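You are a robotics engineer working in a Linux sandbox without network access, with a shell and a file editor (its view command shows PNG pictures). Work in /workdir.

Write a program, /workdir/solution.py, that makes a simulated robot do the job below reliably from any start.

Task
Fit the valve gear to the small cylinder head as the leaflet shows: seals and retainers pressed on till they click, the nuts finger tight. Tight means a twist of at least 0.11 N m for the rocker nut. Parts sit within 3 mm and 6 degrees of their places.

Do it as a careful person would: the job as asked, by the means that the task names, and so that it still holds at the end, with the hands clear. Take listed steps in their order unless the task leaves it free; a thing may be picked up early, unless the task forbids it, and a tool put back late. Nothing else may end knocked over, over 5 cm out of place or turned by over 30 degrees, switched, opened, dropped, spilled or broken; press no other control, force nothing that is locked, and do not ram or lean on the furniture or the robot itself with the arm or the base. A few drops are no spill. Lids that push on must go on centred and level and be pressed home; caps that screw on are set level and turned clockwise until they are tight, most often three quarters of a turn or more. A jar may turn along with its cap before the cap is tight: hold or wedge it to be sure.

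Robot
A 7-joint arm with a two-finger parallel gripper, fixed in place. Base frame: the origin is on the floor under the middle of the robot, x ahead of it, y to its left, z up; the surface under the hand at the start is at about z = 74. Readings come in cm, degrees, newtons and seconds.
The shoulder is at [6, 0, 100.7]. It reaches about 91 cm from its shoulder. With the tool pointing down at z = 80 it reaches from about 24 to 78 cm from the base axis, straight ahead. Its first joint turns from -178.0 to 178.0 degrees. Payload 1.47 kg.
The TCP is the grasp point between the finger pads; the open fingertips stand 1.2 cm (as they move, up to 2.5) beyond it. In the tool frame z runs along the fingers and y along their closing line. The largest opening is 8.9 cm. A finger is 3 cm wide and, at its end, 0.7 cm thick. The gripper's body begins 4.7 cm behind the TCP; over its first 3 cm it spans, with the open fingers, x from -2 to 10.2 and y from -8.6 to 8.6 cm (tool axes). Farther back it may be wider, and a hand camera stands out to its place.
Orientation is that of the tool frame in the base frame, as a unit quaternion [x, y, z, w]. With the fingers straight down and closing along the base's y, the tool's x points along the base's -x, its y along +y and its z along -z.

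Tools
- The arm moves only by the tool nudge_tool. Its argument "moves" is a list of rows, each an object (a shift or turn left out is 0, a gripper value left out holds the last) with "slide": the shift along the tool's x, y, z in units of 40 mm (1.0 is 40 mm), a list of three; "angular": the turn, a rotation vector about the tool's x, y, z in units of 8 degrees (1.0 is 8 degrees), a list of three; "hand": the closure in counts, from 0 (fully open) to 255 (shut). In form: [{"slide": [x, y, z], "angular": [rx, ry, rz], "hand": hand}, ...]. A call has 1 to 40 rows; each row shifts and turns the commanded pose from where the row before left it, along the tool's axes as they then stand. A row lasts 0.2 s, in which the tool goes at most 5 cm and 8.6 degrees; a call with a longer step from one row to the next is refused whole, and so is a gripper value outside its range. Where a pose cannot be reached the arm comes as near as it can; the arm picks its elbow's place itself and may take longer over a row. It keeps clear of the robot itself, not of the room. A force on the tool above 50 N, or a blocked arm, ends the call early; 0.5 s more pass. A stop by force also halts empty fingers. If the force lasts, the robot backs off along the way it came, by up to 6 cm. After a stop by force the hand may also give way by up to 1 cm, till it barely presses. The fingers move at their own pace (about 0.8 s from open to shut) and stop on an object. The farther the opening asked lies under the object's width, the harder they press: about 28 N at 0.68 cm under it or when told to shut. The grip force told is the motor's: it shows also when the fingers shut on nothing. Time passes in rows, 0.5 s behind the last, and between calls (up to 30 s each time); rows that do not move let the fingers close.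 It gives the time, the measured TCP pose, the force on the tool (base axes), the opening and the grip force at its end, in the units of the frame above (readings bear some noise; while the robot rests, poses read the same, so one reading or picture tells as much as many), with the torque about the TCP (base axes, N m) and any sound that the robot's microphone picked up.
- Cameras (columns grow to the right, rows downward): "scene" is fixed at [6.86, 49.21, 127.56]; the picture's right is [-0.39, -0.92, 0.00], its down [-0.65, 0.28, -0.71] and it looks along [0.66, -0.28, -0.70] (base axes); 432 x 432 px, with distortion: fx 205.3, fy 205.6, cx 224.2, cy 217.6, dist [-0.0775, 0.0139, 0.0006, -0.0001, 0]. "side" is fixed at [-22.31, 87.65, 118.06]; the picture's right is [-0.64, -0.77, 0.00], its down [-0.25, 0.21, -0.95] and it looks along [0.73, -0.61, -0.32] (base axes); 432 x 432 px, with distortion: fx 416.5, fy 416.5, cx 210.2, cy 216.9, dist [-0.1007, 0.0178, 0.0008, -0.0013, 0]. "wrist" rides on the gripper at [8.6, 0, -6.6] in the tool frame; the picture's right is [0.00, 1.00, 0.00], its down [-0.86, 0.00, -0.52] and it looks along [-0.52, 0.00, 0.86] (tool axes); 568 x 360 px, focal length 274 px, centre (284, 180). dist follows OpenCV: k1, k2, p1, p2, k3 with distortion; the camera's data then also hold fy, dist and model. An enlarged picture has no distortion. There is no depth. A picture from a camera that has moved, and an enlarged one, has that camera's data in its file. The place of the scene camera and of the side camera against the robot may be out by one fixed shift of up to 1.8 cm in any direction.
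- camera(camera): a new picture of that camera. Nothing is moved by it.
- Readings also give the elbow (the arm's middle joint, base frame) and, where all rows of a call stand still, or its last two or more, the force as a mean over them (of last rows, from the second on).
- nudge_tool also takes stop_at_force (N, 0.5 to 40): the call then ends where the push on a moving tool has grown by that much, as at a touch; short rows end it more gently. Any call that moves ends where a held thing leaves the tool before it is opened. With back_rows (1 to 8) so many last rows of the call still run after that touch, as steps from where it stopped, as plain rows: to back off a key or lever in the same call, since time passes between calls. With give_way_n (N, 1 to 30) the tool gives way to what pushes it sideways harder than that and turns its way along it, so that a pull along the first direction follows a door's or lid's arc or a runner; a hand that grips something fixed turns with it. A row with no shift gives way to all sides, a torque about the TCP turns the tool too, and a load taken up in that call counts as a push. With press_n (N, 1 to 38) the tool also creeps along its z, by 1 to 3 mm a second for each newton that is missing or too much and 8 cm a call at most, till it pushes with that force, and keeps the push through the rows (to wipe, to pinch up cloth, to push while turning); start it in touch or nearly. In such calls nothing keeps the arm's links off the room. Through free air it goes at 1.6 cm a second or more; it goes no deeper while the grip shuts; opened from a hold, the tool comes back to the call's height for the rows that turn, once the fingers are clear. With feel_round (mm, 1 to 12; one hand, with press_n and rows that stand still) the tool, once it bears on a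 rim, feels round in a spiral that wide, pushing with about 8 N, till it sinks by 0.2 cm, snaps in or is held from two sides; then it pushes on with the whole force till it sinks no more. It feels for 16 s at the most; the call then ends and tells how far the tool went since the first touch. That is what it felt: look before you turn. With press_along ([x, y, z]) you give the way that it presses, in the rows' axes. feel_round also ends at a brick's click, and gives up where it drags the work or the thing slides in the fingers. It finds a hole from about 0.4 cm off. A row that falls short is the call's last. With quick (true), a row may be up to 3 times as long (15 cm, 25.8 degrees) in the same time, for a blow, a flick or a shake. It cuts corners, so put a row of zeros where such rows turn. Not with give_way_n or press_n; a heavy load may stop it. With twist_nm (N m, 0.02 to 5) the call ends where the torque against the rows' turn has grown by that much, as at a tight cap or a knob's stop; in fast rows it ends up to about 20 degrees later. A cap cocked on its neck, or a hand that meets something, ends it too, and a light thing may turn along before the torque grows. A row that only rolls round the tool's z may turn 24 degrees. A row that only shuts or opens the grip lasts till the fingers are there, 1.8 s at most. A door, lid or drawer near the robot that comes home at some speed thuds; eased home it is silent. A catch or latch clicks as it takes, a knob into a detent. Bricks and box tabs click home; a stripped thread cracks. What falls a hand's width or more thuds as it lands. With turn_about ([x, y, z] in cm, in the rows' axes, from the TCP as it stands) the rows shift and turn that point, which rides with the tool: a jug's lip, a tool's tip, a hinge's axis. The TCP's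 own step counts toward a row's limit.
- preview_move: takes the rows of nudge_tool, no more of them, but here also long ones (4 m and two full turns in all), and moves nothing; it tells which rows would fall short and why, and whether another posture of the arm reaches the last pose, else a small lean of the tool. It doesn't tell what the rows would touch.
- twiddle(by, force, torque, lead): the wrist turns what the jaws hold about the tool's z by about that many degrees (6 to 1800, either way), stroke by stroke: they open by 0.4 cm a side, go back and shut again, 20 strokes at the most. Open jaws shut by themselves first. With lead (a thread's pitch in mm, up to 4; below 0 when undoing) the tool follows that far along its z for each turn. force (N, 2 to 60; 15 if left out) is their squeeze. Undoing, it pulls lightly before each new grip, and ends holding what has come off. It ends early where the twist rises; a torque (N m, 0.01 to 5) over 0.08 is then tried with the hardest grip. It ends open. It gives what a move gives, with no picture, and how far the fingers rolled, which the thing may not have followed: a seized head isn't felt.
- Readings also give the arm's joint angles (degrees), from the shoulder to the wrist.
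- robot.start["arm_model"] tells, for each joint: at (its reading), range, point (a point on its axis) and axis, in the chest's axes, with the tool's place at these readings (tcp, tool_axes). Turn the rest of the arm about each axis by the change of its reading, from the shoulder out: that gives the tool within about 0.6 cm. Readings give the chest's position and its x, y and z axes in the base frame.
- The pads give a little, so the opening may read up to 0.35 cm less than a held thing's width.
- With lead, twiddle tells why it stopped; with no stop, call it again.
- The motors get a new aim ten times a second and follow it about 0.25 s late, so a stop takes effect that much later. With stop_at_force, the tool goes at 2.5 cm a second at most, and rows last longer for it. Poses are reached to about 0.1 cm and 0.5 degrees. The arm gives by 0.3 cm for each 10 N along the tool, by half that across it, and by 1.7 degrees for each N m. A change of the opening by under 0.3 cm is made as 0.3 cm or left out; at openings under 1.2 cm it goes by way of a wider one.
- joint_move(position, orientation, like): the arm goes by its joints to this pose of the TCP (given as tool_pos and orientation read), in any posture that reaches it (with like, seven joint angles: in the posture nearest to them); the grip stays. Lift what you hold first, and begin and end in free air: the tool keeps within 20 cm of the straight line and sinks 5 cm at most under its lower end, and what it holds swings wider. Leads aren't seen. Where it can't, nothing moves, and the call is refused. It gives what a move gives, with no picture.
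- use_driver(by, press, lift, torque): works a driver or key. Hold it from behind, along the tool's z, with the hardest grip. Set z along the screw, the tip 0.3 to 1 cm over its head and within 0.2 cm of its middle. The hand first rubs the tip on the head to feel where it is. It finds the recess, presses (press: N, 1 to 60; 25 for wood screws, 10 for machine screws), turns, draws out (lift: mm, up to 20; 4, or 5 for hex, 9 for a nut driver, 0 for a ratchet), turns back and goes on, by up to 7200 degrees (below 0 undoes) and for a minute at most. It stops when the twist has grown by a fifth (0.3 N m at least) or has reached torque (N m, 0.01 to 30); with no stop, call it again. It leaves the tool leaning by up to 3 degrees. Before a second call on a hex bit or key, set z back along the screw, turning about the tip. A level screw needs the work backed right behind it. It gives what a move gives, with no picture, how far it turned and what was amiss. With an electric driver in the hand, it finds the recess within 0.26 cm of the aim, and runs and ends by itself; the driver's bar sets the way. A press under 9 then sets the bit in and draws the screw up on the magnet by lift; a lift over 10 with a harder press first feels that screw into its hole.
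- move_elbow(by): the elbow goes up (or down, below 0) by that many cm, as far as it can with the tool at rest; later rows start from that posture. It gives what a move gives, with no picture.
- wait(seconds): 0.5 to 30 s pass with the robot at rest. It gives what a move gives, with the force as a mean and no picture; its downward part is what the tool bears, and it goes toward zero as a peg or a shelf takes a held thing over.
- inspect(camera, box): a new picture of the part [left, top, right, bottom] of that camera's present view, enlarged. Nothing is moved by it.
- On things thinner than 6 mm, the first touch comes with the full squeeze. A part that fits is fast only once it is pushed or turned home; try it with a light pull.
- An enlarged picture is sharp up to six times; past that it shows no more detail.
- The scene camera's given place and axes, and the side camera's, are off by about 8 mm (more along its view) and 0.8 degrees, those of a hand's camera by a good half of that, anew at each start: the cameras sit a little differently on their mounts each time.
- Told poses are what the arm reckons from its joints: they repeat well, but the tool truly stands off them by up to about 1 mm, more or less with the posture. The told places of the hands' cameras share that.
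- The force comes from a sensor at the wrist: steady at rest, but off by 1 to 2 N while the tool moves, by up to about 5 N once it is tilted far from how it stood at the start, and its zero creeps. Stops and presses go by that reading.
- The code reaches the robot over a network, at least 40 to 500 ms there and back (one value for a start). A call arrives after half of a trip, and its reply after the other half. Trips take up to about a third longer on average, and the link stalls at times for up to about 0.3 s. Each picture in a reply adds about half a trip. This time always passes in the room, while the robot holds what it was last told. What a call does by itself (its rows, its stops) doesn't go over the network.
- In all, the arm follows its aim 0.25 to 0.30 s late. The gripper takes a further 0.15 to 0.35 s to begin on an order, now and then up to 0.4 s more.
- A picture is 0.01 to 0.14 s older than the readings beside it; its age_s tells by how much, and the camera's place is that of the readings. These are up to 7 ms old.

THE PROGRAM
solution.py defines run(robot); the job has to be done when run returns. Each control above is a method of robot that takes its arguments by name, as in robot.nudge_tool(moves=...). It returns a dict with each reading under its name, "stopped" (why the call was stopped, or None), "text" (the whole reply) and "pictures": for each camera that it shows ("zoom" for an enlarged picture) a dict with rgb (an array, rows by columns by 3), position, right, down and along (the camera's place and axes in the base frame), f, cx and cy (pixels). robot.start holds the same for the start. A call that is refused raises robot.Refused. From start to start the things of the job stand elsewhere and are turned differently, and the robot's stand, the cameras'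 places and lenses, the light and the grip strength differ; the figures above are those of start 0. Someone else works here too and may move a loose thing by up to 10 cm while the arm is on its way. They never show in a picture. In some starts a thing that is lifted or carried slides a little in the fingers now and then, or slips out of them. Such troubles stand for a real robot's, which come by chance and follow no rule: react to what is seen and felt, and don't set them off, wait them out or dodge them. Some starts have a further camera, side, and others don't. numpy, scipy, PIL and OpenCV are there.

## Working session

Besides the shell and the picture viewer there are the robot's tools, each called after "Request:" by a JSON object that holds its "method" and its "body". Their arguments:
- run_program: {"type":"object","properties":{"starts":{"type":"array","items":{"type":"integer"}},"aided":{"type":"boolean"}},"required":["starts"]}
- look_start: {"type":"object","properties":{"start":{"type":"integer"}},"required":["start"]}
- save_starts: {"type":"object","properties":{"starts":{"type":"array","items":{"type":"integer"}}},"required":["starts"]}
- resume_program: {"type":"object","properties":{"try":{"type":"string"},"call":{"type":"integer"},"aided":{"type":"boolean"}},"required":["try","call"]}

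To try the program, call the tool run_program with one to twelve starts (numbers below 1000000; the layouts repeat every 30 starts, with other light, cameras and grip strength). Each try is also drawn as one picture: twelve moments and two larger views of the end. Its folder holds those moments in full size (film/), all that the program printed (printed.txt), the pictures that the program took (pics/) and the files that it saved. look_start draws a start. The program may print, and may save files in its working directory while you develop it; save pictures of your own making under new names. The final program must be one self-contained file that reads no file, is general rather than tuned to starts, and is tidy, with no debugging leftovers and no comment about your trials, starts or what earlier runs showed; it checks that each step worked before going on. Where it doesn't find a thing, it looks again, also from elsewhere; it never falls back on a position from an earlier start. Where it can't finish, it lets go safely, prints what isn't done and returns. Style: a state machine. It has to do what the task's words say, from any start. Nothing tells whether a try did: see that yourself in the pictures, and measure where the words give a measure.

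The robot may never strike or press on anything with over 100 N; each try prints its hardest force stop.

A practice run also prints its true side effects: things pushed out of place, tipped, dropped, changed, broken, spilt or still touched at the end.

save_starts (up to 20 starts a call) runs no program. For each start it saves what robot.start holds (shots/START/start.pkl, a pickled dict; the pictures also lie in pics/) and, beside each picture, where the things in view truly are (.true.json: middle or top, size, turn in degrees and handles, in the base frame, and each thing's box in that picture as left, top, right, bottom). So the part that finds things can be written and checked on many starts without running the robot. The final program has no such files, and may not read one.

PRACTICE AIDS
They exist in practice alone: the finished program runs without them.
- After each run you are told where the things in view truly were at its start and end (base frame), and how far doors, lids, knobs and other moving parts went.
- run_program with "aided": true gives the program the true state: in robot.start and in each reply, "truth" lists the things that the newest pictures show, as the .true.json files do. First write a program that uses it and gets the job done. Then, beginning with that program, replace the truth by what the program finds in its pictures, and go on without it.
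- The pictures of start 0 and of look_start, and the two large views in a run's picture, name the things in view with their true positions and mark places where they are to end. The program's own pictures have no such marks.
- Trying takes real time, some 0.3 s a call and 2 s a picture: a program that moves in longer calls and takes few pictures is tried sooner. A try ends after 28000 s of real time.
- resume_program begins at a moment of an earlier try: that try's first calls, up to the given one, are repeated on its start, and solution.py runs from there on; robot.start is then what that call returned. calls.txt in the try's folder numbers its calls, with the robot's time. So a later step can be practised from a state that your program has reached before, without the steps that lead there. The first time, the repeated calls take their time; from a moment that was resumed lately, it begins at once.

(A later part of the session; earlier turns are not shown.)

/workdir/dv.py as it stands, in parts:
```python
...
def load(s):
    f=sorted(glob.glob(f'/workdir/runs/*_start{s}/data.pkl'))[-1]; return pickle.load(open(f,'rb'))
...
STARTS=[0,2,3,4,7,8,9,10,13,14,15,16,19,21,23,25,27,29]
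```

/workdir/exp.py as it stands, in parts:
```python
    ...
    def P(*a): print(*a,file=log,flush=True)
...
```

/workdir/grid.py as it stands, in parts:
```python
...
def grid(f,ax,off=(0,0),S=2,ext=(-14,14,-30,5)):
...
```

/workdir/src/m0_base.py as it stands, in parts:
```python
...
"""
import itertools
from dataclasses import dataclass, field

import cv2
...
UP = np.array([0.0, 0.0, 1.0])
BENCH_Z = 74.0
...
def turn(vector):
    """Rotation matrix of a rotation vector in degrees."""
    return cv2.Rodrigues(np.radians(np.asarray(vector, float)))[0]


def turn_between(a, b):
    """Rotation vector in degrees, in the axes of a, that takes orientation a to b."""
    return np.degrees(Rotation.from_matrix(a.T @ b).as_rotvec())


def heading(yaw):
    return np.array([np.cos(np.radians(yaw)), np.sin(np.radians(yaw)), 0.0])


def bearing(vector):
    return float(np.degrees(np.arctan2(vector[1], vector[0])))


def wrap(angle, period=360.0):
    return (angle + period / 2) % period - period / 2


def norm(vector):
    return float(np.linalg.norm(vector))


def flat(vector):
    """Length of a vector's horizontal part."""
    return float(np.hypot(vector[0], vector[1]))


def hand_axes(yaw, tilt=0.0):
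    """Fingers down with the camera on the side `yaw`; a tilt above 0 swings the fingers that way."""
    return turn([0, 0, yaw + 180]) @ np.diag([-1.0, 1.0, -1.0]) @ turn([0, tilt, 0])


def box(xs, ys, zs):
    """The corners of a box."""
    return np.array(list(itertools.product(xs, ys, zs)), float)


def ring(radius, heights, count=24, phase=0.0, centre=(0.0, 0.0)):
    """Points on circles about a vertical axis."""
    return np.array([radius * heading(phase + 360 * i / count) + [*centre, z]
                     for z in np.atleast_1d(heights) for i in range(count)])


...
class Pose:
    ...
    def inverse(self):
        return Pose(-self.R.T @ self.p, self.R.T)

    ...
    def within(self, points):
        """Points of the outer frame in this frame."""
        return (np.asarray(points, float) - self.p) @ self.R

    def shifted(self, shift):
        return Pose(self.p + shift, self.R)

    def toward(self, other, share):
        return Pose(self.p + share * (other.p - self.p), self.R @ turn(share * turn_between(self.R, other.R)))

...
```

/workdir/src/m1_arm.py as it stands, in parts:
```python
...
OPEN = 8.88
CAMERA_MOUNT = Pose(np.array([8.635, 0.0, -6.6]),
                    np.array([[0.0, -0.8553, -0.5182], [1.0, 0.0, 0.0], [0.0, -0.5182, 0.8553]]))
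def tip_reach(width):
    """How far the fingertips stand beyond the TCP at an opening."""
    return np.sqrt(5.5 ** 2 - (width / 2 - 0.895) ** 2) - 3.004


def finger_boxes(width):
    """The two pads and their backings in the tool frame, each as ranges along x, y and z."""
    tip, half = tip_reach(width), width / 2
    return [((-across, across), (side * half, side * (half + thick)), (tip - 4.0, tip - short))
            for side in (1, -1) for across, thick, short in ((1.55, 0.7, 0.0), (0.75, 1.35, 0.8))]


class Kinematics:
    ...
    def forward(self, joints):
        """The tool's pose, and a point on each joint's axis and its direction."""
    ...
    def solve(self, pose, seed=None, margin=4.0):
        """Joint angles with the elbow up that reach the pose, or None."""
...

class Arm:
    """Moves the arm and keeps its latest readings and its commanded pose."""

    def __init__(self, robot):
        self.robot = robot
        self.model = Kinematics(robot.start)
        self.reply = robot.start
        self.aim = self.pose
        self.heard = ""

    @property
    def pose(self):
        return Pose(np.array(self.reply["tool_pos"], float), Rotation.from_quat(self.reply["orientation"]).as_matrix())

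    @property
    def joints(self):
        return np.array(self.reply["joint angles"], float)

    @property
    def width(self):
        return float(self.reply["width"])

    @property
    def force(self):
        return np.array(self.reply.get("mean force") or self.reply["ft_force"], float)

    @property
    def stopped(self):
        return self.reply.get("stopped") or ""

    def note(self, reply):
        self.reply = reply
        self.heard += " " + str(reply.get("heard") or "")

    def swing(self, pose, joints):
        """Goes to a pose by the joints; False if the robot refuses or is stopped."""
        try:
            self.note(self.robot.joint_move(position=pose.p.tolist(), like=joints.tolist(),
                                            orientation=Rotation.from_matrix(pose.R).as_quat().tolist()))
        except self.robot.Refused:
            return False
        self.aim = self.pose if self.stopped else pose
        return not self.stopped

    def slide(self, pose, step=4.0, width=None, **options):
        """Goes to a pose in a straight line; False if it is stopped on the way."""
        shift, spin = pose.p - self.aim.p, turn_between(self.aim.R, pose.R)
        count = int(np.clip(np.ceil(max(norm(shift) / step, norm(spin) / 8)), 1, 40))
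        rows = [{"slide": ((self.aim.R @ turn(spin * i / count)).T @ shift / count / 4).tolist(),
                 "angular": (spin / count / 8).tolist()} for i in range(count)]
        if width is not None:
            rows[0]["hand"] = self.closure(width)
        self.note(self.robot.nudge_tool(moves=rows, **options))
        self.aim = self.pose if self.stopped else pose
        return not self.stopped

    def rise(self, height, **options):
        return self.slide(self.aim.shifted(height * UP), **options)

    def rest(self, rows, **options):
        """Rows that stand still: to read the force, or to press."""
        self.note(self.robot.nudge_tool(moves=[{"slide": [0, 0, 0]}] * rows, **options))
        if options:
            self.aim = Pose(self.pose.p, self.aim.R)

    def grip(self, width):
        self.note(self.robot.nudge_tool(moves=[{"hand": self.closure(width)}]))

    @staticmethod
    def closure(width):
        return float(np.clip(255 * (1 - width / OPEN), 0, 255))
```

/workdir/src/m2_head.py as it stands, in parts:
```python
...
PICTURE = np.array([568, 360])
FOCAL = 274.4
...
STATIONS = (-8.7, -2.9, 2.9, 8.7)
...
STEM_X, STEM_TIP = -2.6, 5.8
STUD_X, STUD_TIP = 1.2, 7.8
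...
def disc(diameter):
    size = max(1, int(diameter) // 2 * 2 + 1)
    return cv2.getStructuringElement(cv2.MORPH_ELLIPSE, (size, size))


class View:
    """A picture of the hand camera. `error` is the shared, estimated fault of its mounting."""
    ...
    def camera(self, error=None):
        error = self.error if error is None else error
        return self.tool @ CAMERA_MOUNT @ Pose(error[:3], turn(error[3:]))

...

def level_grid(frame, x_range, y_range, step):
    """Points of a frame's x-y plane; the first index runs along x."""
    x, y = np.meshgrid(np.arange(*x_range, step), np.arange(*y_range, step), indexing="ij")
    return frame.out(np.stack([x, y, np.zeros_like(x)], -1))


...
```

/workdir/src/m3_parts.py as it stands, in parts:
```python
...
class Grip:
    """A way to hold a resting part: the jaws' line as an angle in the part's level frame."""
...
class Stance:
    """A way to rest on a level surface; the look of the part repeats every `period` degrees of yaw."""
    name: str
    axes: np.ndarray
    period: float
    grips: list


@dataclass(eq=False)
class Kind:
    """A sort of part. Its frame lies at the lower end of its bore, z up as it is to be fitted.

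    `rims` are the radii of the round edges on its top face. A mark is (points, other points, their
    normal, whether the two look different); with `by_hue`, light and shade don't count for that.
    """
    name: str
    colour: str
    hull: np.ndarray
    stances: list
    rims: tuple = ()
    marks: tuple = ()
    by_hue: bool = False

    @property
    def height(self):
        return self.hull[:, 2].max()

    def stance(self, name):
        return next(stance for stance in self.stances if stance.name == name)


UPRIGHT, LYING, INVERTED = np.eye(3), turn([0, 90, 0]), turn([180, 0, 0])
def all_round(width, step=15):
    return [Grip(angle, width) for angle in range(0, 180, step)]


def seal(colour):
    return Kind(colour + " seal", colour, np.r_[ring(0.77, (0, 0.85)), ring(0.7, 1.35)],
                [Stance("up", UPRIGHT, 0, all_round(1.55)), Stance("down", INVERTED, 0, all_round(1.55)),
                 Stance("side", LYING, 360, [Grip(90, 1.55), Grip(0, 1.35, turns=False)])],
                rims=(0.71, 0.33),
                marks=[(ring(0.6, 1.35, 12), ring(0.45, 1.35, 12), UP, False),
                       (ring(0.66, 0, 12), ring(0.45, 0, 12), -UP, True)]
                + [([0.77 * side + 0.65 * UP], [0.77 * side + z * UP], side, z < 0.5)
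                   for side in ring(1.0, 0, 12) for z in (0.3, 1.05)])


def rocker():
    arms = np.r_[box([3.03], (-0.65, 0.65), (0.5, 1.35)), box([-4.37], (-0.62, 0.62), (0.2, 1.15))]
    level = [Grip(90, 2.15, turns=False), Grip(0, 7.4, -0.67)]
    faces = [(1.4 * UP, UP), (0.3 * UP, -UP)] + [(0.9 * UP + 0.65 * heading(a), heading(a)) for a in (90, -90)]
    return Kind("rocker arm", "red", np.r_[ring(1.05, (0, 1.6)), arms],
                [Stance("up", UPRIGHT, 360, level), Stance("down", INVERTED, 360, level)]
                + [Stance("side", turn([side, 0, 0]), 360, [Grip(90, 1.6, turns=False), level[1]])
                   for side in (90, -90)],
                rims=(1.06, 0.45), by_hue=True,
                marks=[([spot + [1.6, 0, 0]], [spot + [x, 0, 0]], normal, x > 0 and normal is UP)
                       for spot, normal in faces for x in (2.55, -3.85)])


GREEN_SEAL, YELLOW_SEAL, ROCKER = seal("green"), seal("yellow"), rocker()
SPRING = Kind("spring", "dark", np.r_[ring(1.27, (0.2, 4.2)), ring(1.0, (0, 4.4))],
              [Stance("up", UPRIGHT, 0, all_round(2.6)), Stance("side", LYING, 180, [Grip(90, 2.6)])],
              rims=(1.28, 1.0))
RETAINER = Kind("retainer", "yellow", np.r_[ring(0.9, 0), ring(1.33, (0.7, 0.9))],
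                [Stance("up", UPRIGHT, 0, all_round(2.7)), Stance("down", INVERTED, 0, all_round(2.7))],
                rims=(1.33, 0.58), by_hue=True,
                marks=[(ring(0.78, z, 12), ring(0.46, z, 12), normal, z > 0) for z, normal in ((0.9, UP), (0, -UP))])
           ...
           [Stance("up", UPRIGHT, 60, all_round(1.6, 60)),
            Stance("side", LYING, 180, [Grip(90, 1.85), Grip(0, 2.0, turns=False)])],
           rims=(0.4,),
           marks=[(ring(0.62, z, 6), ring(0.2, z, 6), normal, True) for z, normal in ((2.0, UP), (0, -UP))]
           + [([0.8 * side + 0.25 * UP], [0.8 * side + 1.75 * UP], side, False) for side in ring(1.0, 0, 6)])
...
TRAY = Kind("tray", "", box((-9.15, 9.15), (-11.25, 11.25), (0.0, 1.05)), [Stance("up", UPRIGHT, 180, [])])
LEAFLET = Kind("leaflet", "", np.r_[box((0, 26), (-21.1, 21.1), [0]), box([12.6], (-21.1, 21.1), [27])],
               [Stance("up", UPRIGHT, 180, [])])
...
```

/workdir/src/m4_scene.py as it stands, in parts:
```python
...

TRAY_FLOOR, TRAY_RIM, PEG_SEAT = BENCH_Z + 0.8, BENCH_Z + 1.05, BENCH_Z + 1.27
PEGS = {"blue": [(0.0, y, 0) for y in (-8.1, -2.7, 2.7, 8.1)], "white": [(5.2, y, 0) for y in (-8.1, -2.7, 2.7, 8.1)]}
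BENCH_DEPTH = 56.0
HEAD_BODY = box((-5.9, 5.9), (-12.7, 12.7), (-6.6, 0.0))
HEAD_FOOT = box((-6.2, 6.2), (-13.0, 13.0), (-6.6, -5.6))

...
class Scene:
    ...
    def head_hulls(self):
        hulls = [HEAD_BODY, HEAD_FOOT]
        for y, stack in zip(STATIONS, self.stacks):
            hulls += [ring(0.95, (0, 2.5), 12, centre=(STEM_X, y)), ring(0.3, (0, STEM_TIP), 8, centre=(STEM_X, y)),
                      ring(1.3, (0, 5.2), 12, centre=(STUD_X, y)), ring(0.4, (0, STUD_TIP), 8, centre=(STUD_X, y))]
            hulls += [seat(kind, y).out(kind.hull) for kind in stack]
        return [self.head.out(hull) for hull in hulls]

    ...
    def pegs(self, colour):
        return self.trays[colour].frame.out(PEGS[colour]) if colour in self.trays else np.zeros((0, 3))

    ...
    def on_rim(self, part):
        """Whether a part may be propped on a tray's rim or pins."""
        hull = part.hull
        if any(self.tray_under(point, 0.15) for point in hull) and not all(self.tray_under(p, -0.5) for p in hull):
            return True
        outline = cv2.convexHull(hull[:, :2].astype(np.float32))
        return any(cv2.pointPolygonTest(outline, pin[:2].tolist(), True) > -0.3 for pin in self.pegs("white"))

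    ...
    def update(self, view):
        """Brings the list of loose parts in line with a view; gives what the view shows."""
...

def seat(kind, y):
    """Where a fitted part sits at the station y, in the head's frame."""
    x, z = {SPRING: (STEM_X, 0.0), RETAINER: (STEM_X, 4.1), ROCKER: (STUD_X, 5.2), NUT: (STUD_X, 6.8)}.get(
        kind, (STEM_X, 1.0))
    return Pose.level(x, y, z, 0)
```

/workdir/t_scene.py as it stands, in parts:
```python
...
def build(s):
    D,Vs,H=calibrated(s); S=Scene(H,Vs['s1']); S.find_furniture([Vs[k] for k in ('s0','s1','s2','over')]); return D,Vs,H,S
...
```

```bash
cd /workdir && cut -c1-260 runs/012_start0/printed.txt | head -64;  grep -v "^joint\|^elbow\|^chest\|^orient\|^wrist_t\|^ft_\|^gripper" runs/016_start0/printed.txt | cut -c1-250 | head -30
```

```text
jm         t31.2 p[47.39, 28.72, 92.76] F[0.0, 0.2, -0.2] T[-0.04, 0.0, 0.0] w3.04 g0.0 {}
w0.8       t32.9 p[47.39, 28.73, 92.75] F[-0.1, 0.3, -0.2] T[-0.04, -0.01, 0.0] w0.88 g0.1 {'mean force': [-0.01, 0.23, -0.21]}
to         t36.5 p[47.34, 28.72, 85.91] F[0.0, 0.1, 0.1] T[-0.03, 0.0, -0.01] w0.88 g0.1 {}
to         t37.8 p[47.52, 28.72, 85.61] F[-0.1, 0.2, 0.2] T[-0.03, 0.03, -0.01] w0.88 g0.0 {'stopped': 'stopped in row 1: the force on the tool changed by as much a'}
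press10    t40.4 p[47.51, 28.76, 85.58] F[-2.5, -3.0, 10.3] T[-0.11, 0.08, 0.0] w0.92 g0.9 {'mean force': [-2.25, -2.76, 9.46]}
press20    t43.4 p[47.55, 28.7, 85.37] F[-3.8, -2.4, 16.5] T[-0.06, 0.19, 0.0] w1.56 g13.7 {'mean force': [-5.28, -4.89, 18.4]}
press25    t45.9 p[47.58, 28.82, 85.45] F[-7.7, -5.9, 25.0] T[-0.26, 0.23, -0.02] w0.84 g1.8 {'mean force': [-7.16, -5.59, 24.12], 'heard': 'snap'}
press30    t48.5 p[47.57, 28.82, 85.45] F[-8.8, -6.0, 30.2] T[-0.3, 0.28, -0.02] w0.84 g1.5 {'mean force': [-8.62, -6.06, 29.47]}
press35    t51.0 p[47.58, 28.84, 85.45] F[-11.1, -7.7, 35.9] T[-0.38, 0.36, -0.02] w0.88 g2.8 {'mean force': [-10.64, -7.46, 34.7]}
   TRUTH stem seal [47.4, 28.7, 82.3] 175.0 0 [81.6, 83.0]
w1.6       t53.5 p[47.58, 28.81, 85.47] F[0.0, 0.3, -0.1] T[-0.04, 0.01, 0.0] w1.6 g0.1 {'mean force': [0.01, 0.16, 0.18]}
to         t54.9 p[47.23, 28.54, 90.73] F[-0.1, 0.0, -0.1] T[-0.01, 0.02, -0.01] w1.6 g0.1 {}
   TRUTH stem seal [47.4, 28.7, 82.3] 175.0 0 [81.6, 83.0]
jm         t58.5 p[34.38, 30.48, 91.98] F[0.0, -0.1, 0.1] T[0.02, 0.02, -0.01] w1.6 g0.1 {}
w4.5       t60.0 p[34.41, 30.5, 92.0] F[0.1, 0.2, 0.1] T[-0.03, 0.01, 0.0] w4.48 g0.1 {'mean force': [0.14, 0.14, 0.12]}
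to         t61.6 p[34.39, 30.5, 78.5] F[0.3, 0.5, -0.1] T[-0.04, 0.03, 0.0] w4.48 g0.0 {}
w0.0       t63.9 p[34.39, 30.49, 78.51] F[0.0, 0.2, 0.1] T[-0.03, 0.01, 0.01] w2.56 g27.6 {'mean force': [-0.07, 0.16, -0.01]}
to         t65.6 p[34.34, 30.48, 93.54] F[0.0, 0.0, -0.1] T[-0.01, 0.0, 0.0] w2.56 g27.9 {}
jm         t67.6 p[47.43, 28.72, 94.72] F[-0.2, 0.1, -0.3] T[-0.01, -0.03, 0.0] w2.56 g27.8 {}
slide      t72.7 p[47.47, 28.7, 85.1] F[0.0, 0.1, 0.7] T[-0.03, -0.01, -0.01] w2.56 g27.6 {'stopped': 'stopped in row 20: the force on the tool changed by as much '}
w4.0       t74.2 p[47.47, 28.69, 85.1] F[-0.1, 0.2, 0.2] T[-0.03, -0.01, 0.0] w3.96 g0.1 {'mean force': [-0.05, 0.2, 0.27]}
to         t75.5 p[47.32, 28.74, 92.66] F[-0.1, 0.2, -0.2] T[-0.02, -0.02, 0.01] w3.96 g0.2 {}
   TRUTH checking spring [47.4, 28.7, 82.8] 128.0 0 [80.6, 85.0]
jm         t78.6 p[45.01, 45.2, 92.0] F[0.1, 0.2, -0.1] T[-0.03, 0.04, -0.01] w3.96 g0.1 {}
w4.5       t80.7 p[44.94, 45.35, 91.99] F[0.0, 0.3, 0.0] T[-0.04, 0.0, -0.01] w4.48 g0.1 {'mean force': [0.1, 0.21, -0.02]}
to         t82.5 p[45.03, 45.39, 78.07] F[0.0, 0.2, 0.4] T[-0.02, 0.0, 0.0] w4.48 g0.1 {}
w0.0       t84.0 p[44.97, 45.3, 78.02] F[-0.4, 0.2, 0.3] T[-0.03, -0.05, 0.0] w2.68 g27.9 {'mean force': [-0.28, 0.24, 0.21]}
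to         t85.9 p[44.97, 45.32, 93.02] F[0.1, 0.3, 0.0] T[-0.03, 0.02, -0.02] w2.68 g28.3 {}
jm         t87.7 p[47.38, 28.72, 92.73] F[-0.1, 0.3, -0.5] T[-0.04, -0.01, 0.01] w2.68 g27.6 {}
slide      t92.0 p[47.42, 28.67, 87.77] F[-0.1, 0.3, -0.2] T[-0.04, -0.01, -0.01] w2.68 g28.5 {}
   TRUTH spring retainer [47.4, 28.7, 85.5] -90.0 0 [85.0, 86.0]
w4.0       t94.3 p[47.42, 28.69, 87.8] F[0.0, 0.2, 0.0] T[-0.04, 0.0, 0.0] w4.0 g0.1 {'mean force': [-0.04, 0.23, -0.14]}
to         t95.4 p[47.43, 28.78, 89.83] F[-0.1, 0.2, 0.0] T[-0.05, 0.0, -0.01] w4.0 g0.0 {}
w1.2       t97.1 p[47.38, 28.75, 89.78] F[-0.3, 0.1, 0.0] T[-0.02, -0.04, -0.01] w1.2 g0.1 {'mean force': [-0.22, 0.17, 0.02]}
to         t98.5 p[47.36, 28.72, 88.65] F[0.1, 0.2, 0.0] T[-0.03, 0.03, 0.0] w1.2 g0.0 {}
   TRUTH spring retainer [47.4, 28.7, 85.3] -90.0 0 [84.8, 85.7]
to         t100.4 p[47.47, 28.78, 88.23] F[-0.3, 0.0, 1.4] T[-0.04, 0.0, -0.01] w1.2 g0.2 {'stopped': 'stopped in row 1: the force on the tool changed by as much a'}
press10    t103.0 p[47.47, 28.77, 88.21] F[-2.9, -1.0, 10.6] T[-0.06, 0.12, -0.01] w1.2 g0.0 {'mean force': [-2.72, -1.22, 9.17]}
press20    t105.4 p[47.42, 28.8, 88.13] F[-6.8, -3.5, 20.2] T[-0.2, 0.26, 0.04] w1.24 g1.2 {'mean force': [-6.32, -3.23, 18.79], 'heard': 'snap'}
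press25    t107.9 p[47.43, 28.81, 88.13] F[-9.0, -5.5, 26.1] T[-0.3, 0.33, 0.07] w1.28 g2.3 {'mean force': [-8.54, -5.01, 24.62]}
press30    t111.2 p[47.49, 28.85, 88.12] F[-8.5, -4.7, 27.6] T[-0.17, 0.25, -0.03] w0.88 g9.1 {'mean force': [-9.59, -5.62, 28.85]}
press35    t114.6 p[47.5, 29.0, 88.04] F[-10.6, -5.1, 35.2] T[-0.34, 0.41, -0.06] w2.0 g7.0 {'mean force': [-11.45, -6.23, 34.69]}
   TRUTH spring retainer [47.4, 28.7, 85.1] -91.0 0 [84.7, 85.6]
to         t116.3 p[47.35, 28.42, 90.76] F[0.0, 0.1, 0.0] T[-0.01, 0.02, -0.01] w1.08 g0.0 {}
   TRUTH spring retainer [47.4, 28.7, 85.1] -91.0 0 [84.7, 85.6]
   TRUTH checking spring [47.4, 28.7, 82.8] 128.0 0 [80.6, 85.0]
jm         t123.5 p[37.65, 12.52, 92.01] F[-0.1, 0.0, 0.1] T[0.0, 0.0, -0.01] w1.08 g0.0 {}
w4.5       t125.2 p[37.66, 12.53, 92.02] F[0.0, -0.1, 0.1] T[0.01, 0.02, -0.02] w4.48 g0.0 {'mean force': [0.03, -0.04, 0.07]}
to         t127.1 p[37.59, 12.6, 76.84] F[0.2, 0.2, 0.1] T[-0.03, 0.03, -0.01] w4.48 g0.1 {}
w0.0       t128.8 p[37.57, 12.55, 76.82] F[0.0, 0.0, 0.1] T[0.01, 0.0, -0.02] w2.16 g27.2 {'mean force': [-0.01, -0.01, 0.01]}
to         t130.6 p[37.55, 12.57, 91.8] F[0.0, -0.3, -0.7] T[0.03, 0.0, -0.02] w2.16 g28.0 {}
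jm         t136.3 p[51.24, 28.71, 92.67] F[-0.1, 0.0, -0.3] T[0.0, 0.0, 0.0] w2.16 g27.5 {}
slide      t140.6 p[51.27, 28.75, 88.61] F[-0.2, 0.1, 0.6] T[-0.01, -0.01, -0.01] w2.16 g28.2 {'stopped': 'stopped in row 17: the force on the tool changed by as much '}
   TRUTH rocker arm [50.5, 28.7, 86.6] -90.0 0 [85.8, 87.4]
w4.0       t142.6 p[51.28, 28.75, 88.6] F[-0.1, 0.0, 0.2] T[0.0, 0.01, -0.01] w3.96 g0.0 {'mean force': [-0.14, -0.04, 0.23]}
to         t143.9 p[51.14, 28.68, 93.65] F[0.1, -0.1, -0.2] T[0.01, 0.01, -0.02] w3.96 g0.0 {}
   TRUTH rocker arm [50.5, 28.7, 86.6] -90.0 0 [85.8, 87.4]
twiddle    t365.1 p[51.17, 28.74, 90.52] F[-0.2, -0.2, 0.1] T[0.03, -0.02, -0.02] w2.52 g0.0 {'stopped': 'the twist at the wrist rose to the torque asked for', 'mean force': [-0.3, -0.14, 0.02], 'fingers rolled': 1.0, 'strokes': 2}
time: 365.1
tool_pos: [51.17, 28.74, 90.52]
mean force: [-0.3, -0.14, 0.02]
width: 2.52
   TRUTH rocker nut [51.1, 28.7, 88.4] 20.0 180 [87.4, 89.4]
   TRUTH rocker arm [50.5, 28.7, 86.6] -90.0 0 [85.8, 87.4]
twiddle    t378.1 p[51.15, 28.72, 90.51] F[-0.2, 0.1, -0.1] T[-0.01, -0.02, -0.02] w2.52 g0.0 {'stopped': 'the twist at the wrist rose to the torque asked for', 'mean force': [-0.33, 0.1, -0.06], 'fingers rolled': 1.0, 'strokes': 2}
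time: 378.1
tool_pos: [51.15, 28.72, 90.51]
mean force: [-0.33, 0.1, -0.06]
width: 2.52

   TRUTH rocker nut [51.1, 28.7, 88.4] 20.0 180 [87.4, 89.4]
   TRUTH rocker arm [50.5, 28.7, 86.6] -90.0 0 [85.8, 87.4]
twiddle    t391.6 p[51.15, 28.71, 90.51] F[-0.3, -0.2, -0.1] T[0.04, -0.03, -0.01] w2.52 g0.1 {'stopped': 'the twist at the wrist rose to the torque asked for', 'mean force': [-0.32, -0.12, -0.12], 'fingers rolled': 1.0, 'strokes': 2}
time: 391.6
tool_pos: [51.15, 28.71, 90.51]
mean force: [-0.32, -0.12, -0.12]
width: 2.52

   TRUTH rocker nut [51.1, 28.7, 88.4] 11.0 180 [87.4, 89.4]
   TRUTH rocker arm [50.5, 28.7, 86.6] -90.0 0 [85.8, 87.4]
twiddle    t451.1 p[51.15, 28.69, 90.42] F[-0.2, -0.1, -0.1] T[0.01, -0.03, -0.02] w2.56 g0.0 {'mean force': [-0.04, 0.39, -0.29], 'fingers rolled': 720.0, 'strokes': 6}
time: 451.1
tool_pos: [51.15, 28.69, 90.42]
mean force: [-0.04, 0.39, -0.29]
width: 2.56
   TRUTH rocker nut [51.1, 28.7, 88.4] 1.0 180 [87.4, 89.4]
   TRUTH rocker arm [50.5, 28.8, 86.6] -90.0 0 [85.8, 87.4]
```

```bash
cd /workdir && python3 - <<'E'
import pickle,numpy as np
for s in range(30):
    d=pickle.load(open(f'shots/{s}/start.pkl','rb'))
    sh=np.array([6,0,100.7])
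    print(s,d['tool_pos'],{k:(v['position'].round(0).tolist(),round(np.linalg.norm(v['position']-sh))) for k,v in d['pictures'].items() if k!='wrist'})
E
```

```text
0 [36.91, 16.55, 107.76] {'scene': ([7.0, 49.0, 128.0], 56), 'side': ([-22.0, 88.0, 118.0], 94)}
1 [35.83, 0.75, 109.15] {'scene': ([7.0, 63.0, 128.0], 69), 'side': ([-53.0, 72.0, 135.0], 99)}
2 [27.55, 38.6, 100.48] {'scene': ([40.0, -48.0, 144.0], 73), 'side': ([-34.0, 52.0, 112.0], 67)}
3 [43.88, 2.1, 108.42] {'scene': ([7.0, 64.0, 128.0], 69), 'side': ([6.0, 58.0, 114.0], 60)}
4 [28.25, 25.68, 103.57] {'scene': ([6.0, -63.0, 144.0], 76), 'side': ([-9.0, 103.0, 130.0], 108)}
5 [45.89, -15.75, 102.3] {'scene': ([41.0, 49.0, 127.0], 66), 'side': ([3.0, 87.0, 131.0], 92)}
6 [37.98, 26.44, 106.8] {'scene': ([40.0, 64.0, 143.0], 84), 'side': ([-52.0, 67.0, 132.0], 94)}
7 [46.15, -3.54, 101.31] {'scene': ([7.0, -48.0, 128.0], 55), 'side': ([-15.0, 90.0, 115.0], 94)}
8 [9.86, 39.98, 105.95] {'scene': ([40.0, -47.0, 128.0], 65), 'side': ([-65.0, 114.0, 135.0], 138)}
9 [-0.53, -48.82, 101.07] {'scene': ([39.0, -50.0, 143.0], 73), 'side': ([45.0, 41.0, 116.0], 59)}
10 [26.78, 43.64, 100.86] {'scene': ([22.0, -63.0, 144.0], 78), 'side': ([26.0, -106.0, 127.0], 111)}
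11 [37.72, -26.8, 111.41] {'scene': ([7.0, -49.0, 128.0], 56), 'side': ([30.0, 70.0, 131.0], 80)}
12 [46.64, 25.94, 111.15] {'scene': ([23.0, 50.0, 127.0], 59), 'side': ([85.0, -60.0, 125.0], 102)}
13 [7.93, 50.9, 101.97] {'scene': ([40.0, -48.0, 144.0], 73), 'side': ([109.0, -56.0, 109.0], 117)}
14 [25.48, 31.0, 109.17] {'scene': ([40.0, 64.0, 143.0], 84), 'side': ([-45.0, 57.0, 130.0], 82)}
15 [41.98, -7.65, 109.94] {'scene': ([23.0, 64.0, 127.0], 71), 'side': ([16.0, -66.0, 111.0], 68)}
16 [38.95, 24.99, 110.8] {'scene': ([7.0, -49.0, 144.0], 65), 'side': ([2.0, -122.0, 112.0], 123)}
17 [27.54, 42.2, 105.61] {'scene': ([40.0, 63.0, 143.0], 84), 'side': ([1.0, -72.0, 112.0], 73)}
18 [40.07, 23.14, 104.32] {'scene': ([7.0, 48.0, 128.0], 56), 'side': ([3.0, 113.0, 135.0], 118)}
19 [41.6, 8.86, 110.73] {'scene': ([7.0, 65.0, 143.0], 77), 'side': ([-43.0, 79.0, 127.0], 97)}
20 [6.91, 48.55, 107.26] {'scene': ([39.0, 64.0, 143.0], 84), 'side': ([109.0, -86.0, 141.0], 140)}
21 [43.41, 19.21, 103.91] {'scene': ([40.0, -49.0, 143.0], 73), 'side': ([26.0, -135.0, 125.0], 139)}
22 [36.36, 28.22, 111.51] {'scene': ([23.0, 64.0, 143.0], 78), 'side': ([8.0, 41.0, 181.0], 91)}
23 [43.06, 2.76, 108.56] {'scene': ([39.0, -63.0, 143.0], 83), 'side': ([39.0, -116.0, 132.0], 125)}
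24 [10.95, 48.13, 101.08] {'scene': ([39.0, 64.0, 127.0], 76), 'side': ([-32.0, 62.0, 109.0], 73)}
25 [41.57, 20.29, 101.96] {'scene': ([23.0, 50.0, 143.0], 67), 'side': ([86.0, -48.0, 114.0], 94)}
26 [40.26, 5.87, 110.8] {'scene': ([41.0, 63.0, 143.0], 84), 'side': ([10.0, 90.0, 128.0], 94)}
27 [41.92, 1.88, 102.09] {'scene': ([6.0, 49.0, 143.0], 65), 'side': ([20.0, 152.0, 137.0], 156)}
28 [44.67, -4.47, 110.34] {'scene': ([7.0, -49.0, 128.0], 56), 'side': ([-21.0, -55.0, 109.0], 61)}
29 [38.01, 26.36, 107.58] {'scene': ([23.0, -63.0, 129.0], 71), 'side': ([115.0, -54.0, 111.0], 122)}
```

```bash
cd /workdir && python3 - <<'E'
import re
p='src/m0_base.py'; s=open(p).read()
s=s.replace("import itertools\nfrom dataclasses import dataclass, field\n","import functools\nimport itertools\nfrom dataclasses import dataclass\n")
open(p,'w').write(s)

p='src/m1_arm.py'; s=open(p).read()
a=s.index("class Arm:")
s=s[:a]+'''class Arm:
    """Moves the arm and keeps its latest readings and its commanded pose."""

    def __init__(self, robot):
        self.robot = robot
        self.model = Kinematics(robot.start)
        self.reply = robot.start
        self.aim = self.pose
        self.heard = ""

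    @property
    def pose(self):
        return Pose(np.array(self.reply["tool_pos"], float), Rotation.from_quat(self.reply["orientation"]).as_matrix())

    @property
    def joints(self):
        return np.array(self.reply["joint angles"], float)

    @property
    def width(self):
        return float(self.reply["width"])

    @property
    def stopped(self):
        return self.reply.get("stopped") or ""

    def note(self, reply):
        self.reply = reply
        self.heard += " " + str(reply.get("heard") or "")

    def settle(self):
        """Comes to rest in free air."""
        self.note(self.robot.wait(seconds=0.5))
        if norm(self.aim.p - self.pose.p) > 0.2 or norm(turn_between(self.aim.R, self.pose.R)) > 1.0:
            self.aim = self.pose

    def swing(self, pose, joints):
        """Goes to a pose by the joints; False if the robot refuses or is stopped."""
        try:
            self.note(self.robot.joint_move(position=pose.p.tolist(), like=joints.tolist(),
                                            orientation=Rotation.from_matrix(pose.R).as_quat().tolist()))
        except self.robot.Refused:
            return False
        self.aim = self.pose if self.stopped else pose
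        return not self.stopped

    def slide(self, pose, step=3.0, **options):
        """Goes to a pose in a straight line, `step` cm a row; False if it is stopped on the way."""
        start = self.aim
        shift, spin = pose.p - start.p, turn_between(start.R, pose.R)
        count = int(np.clip(np.ceil(max(norm(shift) / step, norm(spin) / 6)), 1, 40))
        rows = [{"slide": ((start.R @ turn(spin * i / count)).T @ shift / count / 4).tolist(),
                 "angular": (spin / count / 8).tolist()} for i in range(count)]
        self.note(self.robot.nudge_tool(moves=rows, **options))
        share = (self.pose.p - start.p) @ shift / max(shift @ shift, 1e-6) if self.stopped else 1.0
        self.aim = start.toward(pose, np.clip(share, 0, 1))
        return not self.stopped

    def rise(self, height, **options):
        return self.slide(self.aim.shifted(height * UP), **options)

    def press(self, force, **options):
        """Pushes along the fingers for two seconds, or for as long as feeling round takes."""
        self.note(self.robot.nudge_tool(moves=[{"slide": [0, 0, 0]}] * 10, press_n=force, **options))
        self.aim = Pose(self.pose.p, self.aim.R)

    def grip(self, width):
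        self.note(self.robot.nudge_tool(moves=[{"hand": float(np.clip(255 * (1 - width / OPEN), 0, 255))}]))

    def twiddle(self, **options):
        self.note(self.robot.twiddle(**options))
        self.aim = self.pose
'''
open(p,'w').write(s)

p='src/m2_head.py'; s=open(p).read()
s=s.replace('''def level_grid(frame''','''class Camera:
    """Takes pictures with the hand camera."""

    def __init__(self, robot, arm):
        self.robot, self.arm = robot, arm
        self.error = np.zeros(6)
        self.slants = []

    def view(self, point=None, half=0.0):
        """The whole picture, or an enlargement that reaches `half` cm above and below a point."""
        self.arm.settle()
        tool = self.arm.pose
        if point is None:
            picture = self.robot.camera(camera="wrist")["pictures"]["wrist"]
        else:
            local = (tool @ CAMERA_MOUNT).within(point)
            reach = np.clip(FOCAL * half / local[2] / PICTURE[1], 0.085, 0.5) * PICTURE
            middle = np.clip(local[:2] / local[2] * FOCAL + PICTURE / 2, reach, PICTURE - reach)
            frame = np.r_[middle - reach, middle + reach].tolist()
            picture = self.robot.inspect(camera="wrist", box=frame)["pictures"]["zoom"]
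        # The camera's axes are told more finely than the tool's, but with a constant slant against them.
        axes = Rotation.from_matrix(np.column_stack([picture[axis] for axis in ("right", "down", "along")]))
        told = axes.as_matrix() @ CAMERA_MOUNT.R.T
        self.slants.append(told @ turn_between(tool.R, told))
        return View(picture, Pose(tool.p, turn(-np.mean(self.slants, axis=0)) @ told), self.arm.width, self.error)


def level_grid(frame''',1)
open(p,'w').write(s)

p='src/m3_parts.py'; s=open(p).read()
s=s.replace('''    """A way to rest on a level surface; the look of the part repeats every `period` degrees of yaw."""
    name: str
    axes: np.ndarray
    period: float
    grips: list
''','''    """A way to rest on a level surface; the look of the part repeats every `period` degrees of yaw.

    Turned by `swing` degrees and let go, the part falls into a stance that is nearer to upright.
    """
    name: str
    axes: np.ndarray
    period: float
    grips: list
    swing: float = 0.0


@dataclass
class Seat:
    """Where a part goes, in the head's frame: its post's x and tip, and the height of its lower end.

    It `waits` that much higher until it is pressed or screwed home. The fingertips hold it `lift` above its
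    lower end and, `gap` apart, bear on its top face.
    """
    x: float
    tip: float
    z: float
    lift: float
    gap: float
    waits: float = 0.0
    clicks: bool = False
''')
s=s.replace('''    stances: list
    rims: tuple = ()
    marks: tuple = ()
    by_hue: bool = False
''','''    stances: list
    seat: Seat = None
    rims: tuple = ()
    marks: tuple = ()
    by_hue: bool = False
    reversible: bool = False
''')
s=s.replace('''                [Stance("up", UPRIGHT, 0, all_round(1.55)), Stance("down", INVERTED, 0, all_round(1.55)),
                 Stance("side", LYING, 360, [Grip(90, 1.55), Grip(0, 1.35, turns=False)])],
''','''                [Stance("up", UPRIGHT, 0, all_round(1.55)), Stance("down", INVERTED, 0, all_round(1.55), 85),
                 Stance("side", LYING, 360, [Grip(90, 1.55), Grip(0, 1.35, turns=False)], 72)],
                Seat(STEM_X, STEM_TIP, 1.05, lift=0.15, gap=0.8, waits=0.12, clicks=True),
''')
s=s.replace('''                [Stance("up", UPRIGHT, 360, level), Stance("down", INVERTED, 360, level)]
                + [Stance("side", turn([side, 0, 0]), 360, [Grip(90, 1.6, turns=False), level[1]])
                   for side in (90, -90)],
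''','''                [Stance("up", UPRIGHT, 360, level), Stance("down", INVERTED, 360, level, 85)]
                + [Stance("side", turn([side, 0, 0]), 360, [Grip(90, 1.6, turns=False), level[1]], 75)
                   for side in (90, -90)],
                Seat(STUD_X, STUD_TIP, 5.25, lift=0.3, gap=1.2),
''')
s=s.replace('''Stance("side", LYING, 180, [Grip(90, 2.6)])],
              rims=(1.28, 1.0))''','''Stance("side", LYING, 180, [Grip(90, 2.6)], 82)],
              Seat(STEM_X, STEM_TIP, 0.05, lift=2.0, gap=1.2), reversible=True)''')
s=s.replace('''Stance("down", INVERTED, 0, all_round(2.7))],
''','''Stance("down", INVERTED, 0, all_round(2.7), 90)],
                Seat(STEM_X, STEM_TIP, 4.15, lift=0.2, gap=1.2, waits=0.12, clicks=True),
''')
s=s.replace('''Grip(0, 2.0, turns=False)])],
           rims=(0.4,),
''','''Grip(0, 2.0, turns=False)], 74)],
           Seat(STUD_X, STUD_TIP, 6.85, lift=0.5, gap=1.2, waits=0.75),
           rims=(0.4,), reversible=True,
''')
open(p,'w').write(s)

p='src/m4_scene.py'; s=open(p).read()
s=s[:s.index("\n\ndef seat(kind, y):")]+"\n"
s=s.replace("hulls += [seat(kind, y).out(kind.hull) for kind in stack]","hulls += [kind.hull + [kind.seat.x, y, kind.seat.z] for kind in stack]")
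open(p,'w').write(s)
E
cat > src/m5_plan.py <<'E'
# ---------------------------------------------------------------------------------------------
# Planning grasps and ways that keep clear of everything
# ---------------------------------------------------------------------------------------------

HOVER = 9.0
SPARE_OPENING = 1.3
PAD_CLEARANCE = 0.13
LEAST_TILT, MOST_TILT = -35, 55
CELL, CELLS = 0.2, 600
BALL = np.r_[ring(1.0, 0, 8), ring(0.7, -0.7, 8), [-UP]]


def lattice(xs, ys, zs, step):
    """Points that fill a box."""
    return box(*(np.linspace(a, b, int(abs(b - a) / step) + 2) for a, b in (xs, ys, zs)))


@functools.cache
def finger_points(width):
    return np.concatenate([lattice(*ranges, 0.45) for ranges in finger_boxes(width)])


@functools.cache
def body_points(width):
    """The fingers' links, the gripper's body, its camera and the wrist in the tool frame."""
    knuckle = (width / 2 + 1.6, tip_reach(width) - 4.6)
    elbow = np.interp(width, (2.2, OPEN), (6.1, 8.6)), np.interp(width, (2.2, OPEN), (-4.5, -6.9))
    links = [box((-1.3, 1.3), (-y, y), [z]) for y, z in np.linspace(knuckle, elbow, 5)]
    bodies = (((-2.2, 2.2), (-5.1, 5.1), (-8.0, -4.7)), ((-5.3, 3.6), (-5.1, 5.1), (-15.5, -8.0)),
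              ((8.0, 10.4), (-1.2, 1.2), (-9.4, -7.0)), ((3.0, 9.0), (-1.2, 1.2), (-12.5, -9.4)))
    return np.concatenate(links + [lattice(*ranges, 2.0) for ranges in bodies] + [ring(5.5, (-16, -20, -24), 16)])


def looking(point, distance, yaw, tilt):
    """The tool's pose from which the hand camera sees a point well above the fingers."""
    axes = hand_axes(yaw, tilt)
    sight = axes @ CAMERA_MOUNT.R @ turn([12, 0, 0])[:, 2]
    return Pose(point - distance * sight - axes @ CAMERA_MOUNT.p, axes)


@dataclass
class Grasp:
    """The tool's pose round a part; `held` is the part's pose in the tool frame."""
    part: Part
    width: float
    yaw: float
    tilt: float
    pose: Pose
    held: Pose

    @property
    def opening(self):
        return min(self.width + SPARE_OPENING, OPEN)

    @property
    def load(self):
        return self.held.out(self.part.kind.hull)


@dataclass
class Plan:
    """A grasp and, unless the part goes onto the head, the pose in which to let go of it on the bench."""
    grasp: Grasp
    release: Pose = None


def obstacles(scene, moving):
    """Bodies that stand for everything but the part `moving`; each counts as a column up to its top."""
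    hulls = scene.head_hulls() + [scene.bench.out(box((scene.front + 59, 90), (-90, 90), [70]))]
    for colour, tray in scene.trays.items():
        x, y = TRAY.hull[-1, :2]
        rims = [((-x, x), (s * y, s * (y - 0.4))) for s in (1, -1)] + [((s * x, s * (x - 0.4)), (-y, y)) for s in (1, -1)]
        level = Pose.level(*tray.frame.p[:2], 0.0, tray.frame.yaw)
        hulls += [level.out(box((-x, x), (-y, y), [TRAY_FLOOR]))] + [level.out(box(*r, [TRAY_RIM])) for r in rims]
        hulls += [ring(PEG_RADII[colour], PEG_TOP, 12, centre=peg[:2]) for peg in scene.pegs(colour)
                  if not (moving and flat(peg - moving.frame.p) < 0.7)]
    if scene.leaflet:
        depth, half, (lean, _, height) = LEAFLET.hull[:, 0].max(), LEAFLET.hull[:, 1].max(), LEAFLET.hull[-1]
        hulls += [scene.leaflet.frame.out(box((lean * share - 0.3, depth), (-half, half), [height * (share + 0.05)]))
                  for share in np.arange(0, 1, 0.05)]
    for part in scene.parts:
        if part is not moving:
            hulls.append(part.hull + UP * (part.kind is not RETAINER and scene.on_rim(part)))
            if part.kind.colour == "dark" and part.scale < CLOSE_SCALE:
                hulls.append(part.frame.out(SPRING.hull))
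    return hulls


class Planner:
    """Plans on a relief of the bench; while that is unknown, all of it counts as high as the leaflet."""

    def __init__(self, model, scene=None, moving=None):
        self.model, self.scene = model, scene
        relief = np.full((2 * CELLS + 1,) * 2, BENCH_Z if scene else LEAFLET.height + BENCH_Z, np.float32)
        hulls = [ring(9.0, 108, centre=model.shoulder[:2])] + (obstacles(scene, moving) if scene else [])
        for hull in sorted(hulls, key=lambda hull: hull[:, 2].max()):
            corners = cv2.convexHull(np.rint(hull[:, :2] / CELL + CELLS).astype(np.int32))
            cv2.fillConvexPoly(relief, corners, float(hull[:, 2].max()))
        self.fine, self.wide = cv2.dilate(relief, disc(3)), cv2.dilate(relief, disc(13))

    @staticmethod
    def lookup(grid, points):
        cells = np.clip(np.rint(points[:, :2] / CELL).astype(int) + CELLS, 0, 2 * CELLS)
        return grid[cells[:, 1], cells[:, 0]]

    def headroom(self, points, relief):
        return float((points[:, 2] - self.lookup(relief, points)).min())

    def arm_headroom(self, joints, points=np.zeros((0, 3))):
        """How far the forearm, and these points of the tool frame, stay above everything."""
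        pose, links, _ = self.model.forward(joints)
        balls = [links[5] + (links[3] - links[5]) * share + 7 * BALL for share in (0.0, 0.25, 0.5)]
        return self.headroom(np.concatenate(balls + [pose.out(points)]), self.wide)

    def posture(self, pose, clearance=0.5):
        joints = self.model.solve(pose)
        return joints if joints is not None and self.arm_headroom(joints) > clearance else None

    def reaches(self, pose):
        """Whether the arm can come down to a pose from above."""
        joints = self.posture(pose)
        return joints is not None and self.model.solve(pose.shifted(HOVER * UP), joints) is not None

    def fits(self, pose, width, opening, relief):
        """By how much the hand has to be raised so that it can open and shut at a pose."""
        fingers = pose.out(np.r_[finger_points(width), finger_points(opening)])
        body = pose.out(np.r_[body_points(width), body_points(opening)])
        return max(0.0, 0.05 - self.headroom(fingers, relief), 0.5 - self.headroom(body, self.wide))

    def raised(self, joints, height):
        """The nearest posture with the tool at least at a height, drawn in if it can't be reached otherwise."""
        pose = self.model.forward(joints)[0]
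        inward = -heading(bearing(pose.p - self.model.shoulder))
        for way in (0, 6, 12) if pose.p[2] < height else ():
            higher = self.model.solve(pose.shifted((height - pose.p[2]) * UP + way * inward), joints)
            if higher is not None:
                return higher
        return joints

    def route(self, start, end, width, load):
        """Postures by way of which the arm gets from one posture to another, or None."""
        points = np.r_[finger_points(round(width, 1))[::5], body_points(round(width, 1)), load]
        margin = min(2.5, self.arm_headroom(start, points) - 0.4, self.arm_headroom(end, points) - 0.4)
        for height in (0, 95, 100, 107, 114, 121):
            chain, stops = (start, self.raised(start, height), self.raised(end, height), end), []
            legs = [(a, b) for a, b in zip(chain, chain[1:]) if a is not b]
            if all(self.arm_headroom(joints, points) > margin
                   for a, b in legs for joints in np.linspace(a, b, int(np.abs(b - a).max() / 2.5) + 2)):
                for a, b in legs:
                    stops += list(np.linspace(a, b, int(abs(b[0] - a[0]) / 55) + 2)[1:])
                return stops
        return None

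    def grasps(self, part, tilts, loose=False, turning=False):
        """Possible grasps, the best first. Loose ones may be off the part's middle or higher up."""
        facing = bearing(part.frame.p - self.model.shoulder) + 70 * part.tries
        ways = [(grip, part.frame.yaw + grip.angle + side) for grip in part.stance.grips for side in (90, -90)
                if (grip.turns if turning else loose or grip.width < 3)]
        ways.sort(key=lambda way: abs(wrap(way[1] - facing)) + 40 * way[0].width)
        lift = part.kind.seat.lift if part.stance.name == "up" else PAD_CLEARANCE
        slack = max(np.ptp(part.hull[:, 2]) - lift - 0.5, 0.0) + 0.6 * self.scene.on_rim(part) if loose else 0.0
        for aside, tilt, relief in itertools.product((0, 0.9, -0.9) if loose else (0,), tilts, (self.wide, self.fine)):
            for grip, yaw in ways:
                # The part's middle lies just within the pads, whose lowest corner stays above its support.
                sine, cosine = abs(np.sin(np.radians(tilt))), np.cos(np.radians(tilt))
                height = part.middle[2] - part.frame.p[2] - lift
                depth = max(0.15, (height - 1.55 * sine) / cosine)
                across = -np.sign(tilt) * (1.55 - (height - depth * cosine) / sine) if tilt else 0.0
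                axes = hand_axes(yaw, tilt)
                middle = part.middle + grip.offset * heading(part.frame.yaw + grip.angle) + aside * heading(yaw)
                pose = Pose(middle - axes @ [across, 0, tip_reach(grip.width) - depth], axes)
                higher = self.fits(pose, grip.width, min(grip.width + SPARE_OPENING, OPEN), relief)
                pose = pose.shifted(higher * UP)
                if higher <= (slack if relief is self.fine else 0.0) and self.reaches(pose):
                    yield Grasp(part, grip.width, yaw, tilt, pose, pose.inverse() @ part.pose)

    def seated(self, grasp, head, station):
        """The tool's pose in which the grasped part sits in its place."""
        part = grasp.part
        axes = hand_axes(head.yaw + (grasp.yaw - part.frame.yaw if part.kind is ROCKER else 0.0))
        return Pose(head.out([part.kind.seat.x, STATIONS[station], part.kind.seat.z]) - axes @ grasp.held.p, axes)

    def free_spots(self, near):
        """Places on the bench with room all round, the handiest first."""
        room = cv2.distanceTransform((self.fine < BENCH_Z + 0.1).astype(np.uint8), cv2.DIST_L2, 3) * CELL
        scene = self.scene
        spots = level_grid(scene.bench, (scene.front + 8, 25), (scene.sides[0] + 10, scene.sides[1] - 10), 2.0)
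        spots = spots.reshape(-1, 3)
        space, reach = self.lookup(room, spots), np.linalg.norm((spots - self.model.shoulder)[:, :2], axis=1)
        cost = np.linalg.norm(spots - near, axis=1) / 5 + np.maximum(abs(reach - 50) - 8, 0) - 2 * np.minimum(space, 9)
        chosen = []
        for index in np.argsort(cost):
            if space[index] > 5.5 and len(chosen) < 8 and all(flat(spots[index] - spot) > 6 for spot in chosen):
                chosen.append(spots[index])
        return chosen

    def release(self, grasp, tilt, spots):
        """A pose with this tilt in which the grasped part is just above a free spot, or None."""
        for spot, spin in itertools.product(spots, (0, 45, -45, 90, -90, 135, -135)):
            axes = hand_axes(bearing(spot - self.model.shoulder) + spin, tilt)
            lowest = min((grasp.load @ axes[2]).min(), (finger_points(grasp.width) @ axes[2]).min() - PAD_CLEARANCE)
            middle = axes @ grasp.load.mean(axis=0)
            pose = Pose(spot - [middle[0], middle[1], lowest], axes)
            if self.fits(pose, grasp.width, grasp.opening, self.wide) == 0 and self.reaches(pose):
                return pose
        return None

    def plan(self, part, station):
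        """How to fit a part; failing that, how to turn it upright; failing that, how to move it into the open."""
        settled = part.kind is RETAINER or not self.scene.on_rim(part)
        if settled and part.stance.name == "up":
            for grasp in self.grasps(part, (0,)):
                if self.reaches(self.seated(grasp, self.scene.head, station)):
                    return Plan(grasp)
        spots, swing = self.free_spots(part.frame.p), part.stance.swing
        if settled and swing:
            turns = {tilt: tilt - np.sign(tilt) * swing for tilt in (45, 50, 40, 55, -25, -20, -30, -35)}
            tilts = [tilt for tilt, end in turns.items() if LEAST_TILT <= end <= MOST_TILT]
            for grasp in self.grasps(part, tilts, turning=True):
                gain = (hand_axes(0, turns[grasp.tilt]) @ grasp.held.R)[2, 2] - part.pose.R[2, 2]
                if gain > 0.7 or part.kind.reversible:
                    release = self.release(grasp, turns[grasp.tilt], spots)
                    if release:
                        return Plan(grasp, release)
        for grasp in self.grasps(part, (0, 20, 35, -20, 50), loose=True):
            release = self.release(grasp, grasp.tilt, spots)
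            if release:
                return Plan(grasp, release)
        return None
E
python3 - <<'E'
p='/workdir/src/m4_scene.py'; s=open(p).read()
s=s.replace('TRAY_FLOOR, TRAY_RIM, PEG_SEAT = BENCH_Z + 0.8, BENCH_Z + 1.05, BENCH_Z + 1.27\n','TRAY_FLOOR, TRAY_RIM, PEG_SEAT, PEG_TOP = BENCH_Z + np.array([0.8, 1.05, 1.27, 2.2])\nPEG_RADII = {"blue": 0.9, "white": 0.45}\n')
s=s.replace('BENCH_DEPTH = 56.0\n','BENCH_DEPTH = 56.0\nCLOSE_SCALE = 18.0\n')
open(p,'w').write(s)
E
sed -i 's#m\[0-4\]_#m[0-5]_#' t_head.py
cat > t_plan.py <<'E'
from t_scene import *
for s in ([int(a) for a in sys.argv[1:]] or STARTS):
    D,Vs,H,S=build(s)
    for k in ('s0a','s0b','s1a','s1b','s2a','s2b'): S.update(Vs[k])
    for k in Vs:
        if k[0]=='p' and k[1:].isdigit(): S.update(Vs[k])
    K=Kinematics(pickle.load(open(f'shots/{s}/start.pkl','rb')))
    out=[]; t0=time.time()
    for p in S.parts:
        t1=time.time(); P=Planner(K,S,p); pl=P.plan(p,0); g=pl and pl.grasp
        az=bearing(p.frame.p-K.shoulder)
        d='NONE' if not pl else 'fit' if not pl.release else 'mv'
        if pl and (pl.release or abs(wrap(g.yaw-az))>60): d+=f"({g.tilt},{wrap(g.yaw-az):.0f}"+(f"->{np.degrees(np.arcsin(pl.release.R[2,0])):.0f})" if pl.release else ')')
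        if d!='fit': out.append(f"{p.kind.name[:3]}/{p.stance.name}{'*' if S.on_rim(p) else ''} r{flat(p.frame.p-K.shoulder):.0f} {d}"+(f" {time.time()-t1:.1f}s" if time.time()-t1>1 else ''))
    print(s,len(S.parts),round(time.time()-t0,1),'; '.join(out))
E
python3 t_plan.py 0 2 8 13
```

```text
0 22 2.7 nut/side r50 mv(40,-174->-34); nut/side r42 mv(40,-25->-34); nut/side r48 mv(40,-33->-34); nut/side r65 mv(45,45->-29); roc/up* r39 NONE; spr/side* r39 mv(20,46->20); spr/side r39 NONE; roc/up* r33 mv(0,-59->0); roc/up r34 mv(0,151->0); yel/up r82 mv(35,-3->35) 1.2s; spr/up r77 mv(20,1->20)
2 20 0.7 nut/side r72 mv(45,-48->-29); spr/side r56 mv(0,-74->0); nut/side r70 mv(50,-14->50); roc/up* r58 mv(0,-46->0); nut/side r58 mv(50,99->50); spr/up* r38 mv(0,1->0); gre/down r56 mv(50,-20->-35)
8 20 2.5 nut/side r68 mv(-25,116->49); nut/side r41 mv(50,119->-24); gre/up r46 mv(0,7->0); roc/up r68 fit(0,-88); roc/up r76 mv(20,-61->20); nut/side r41 mv(20,27->20); nut/side r37 mv(45,40->-29); yel/side r74 NONE; spr/up r74 mv(20,2->20); gre/up r74 mv(20,-7->20)
13 20 1.9 nut/side r80 mv(45,-31->-29); nut/side r68 mv(0,-43->0); ret/down r52 mv(55,-131->-35); roc/up r86 mv(50,26->50); roc/side r70 mv(45,21->-30); roc/up r79 mv(20,-2->20); nut/side r62 mv(45,49->-29); roc/up* r73 mv(20,-38->20); nut/side r72 mv(20,-46->20); ret/down r51 mv(55,-109->-35); spr/up r72 mv(20,7->20)
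```

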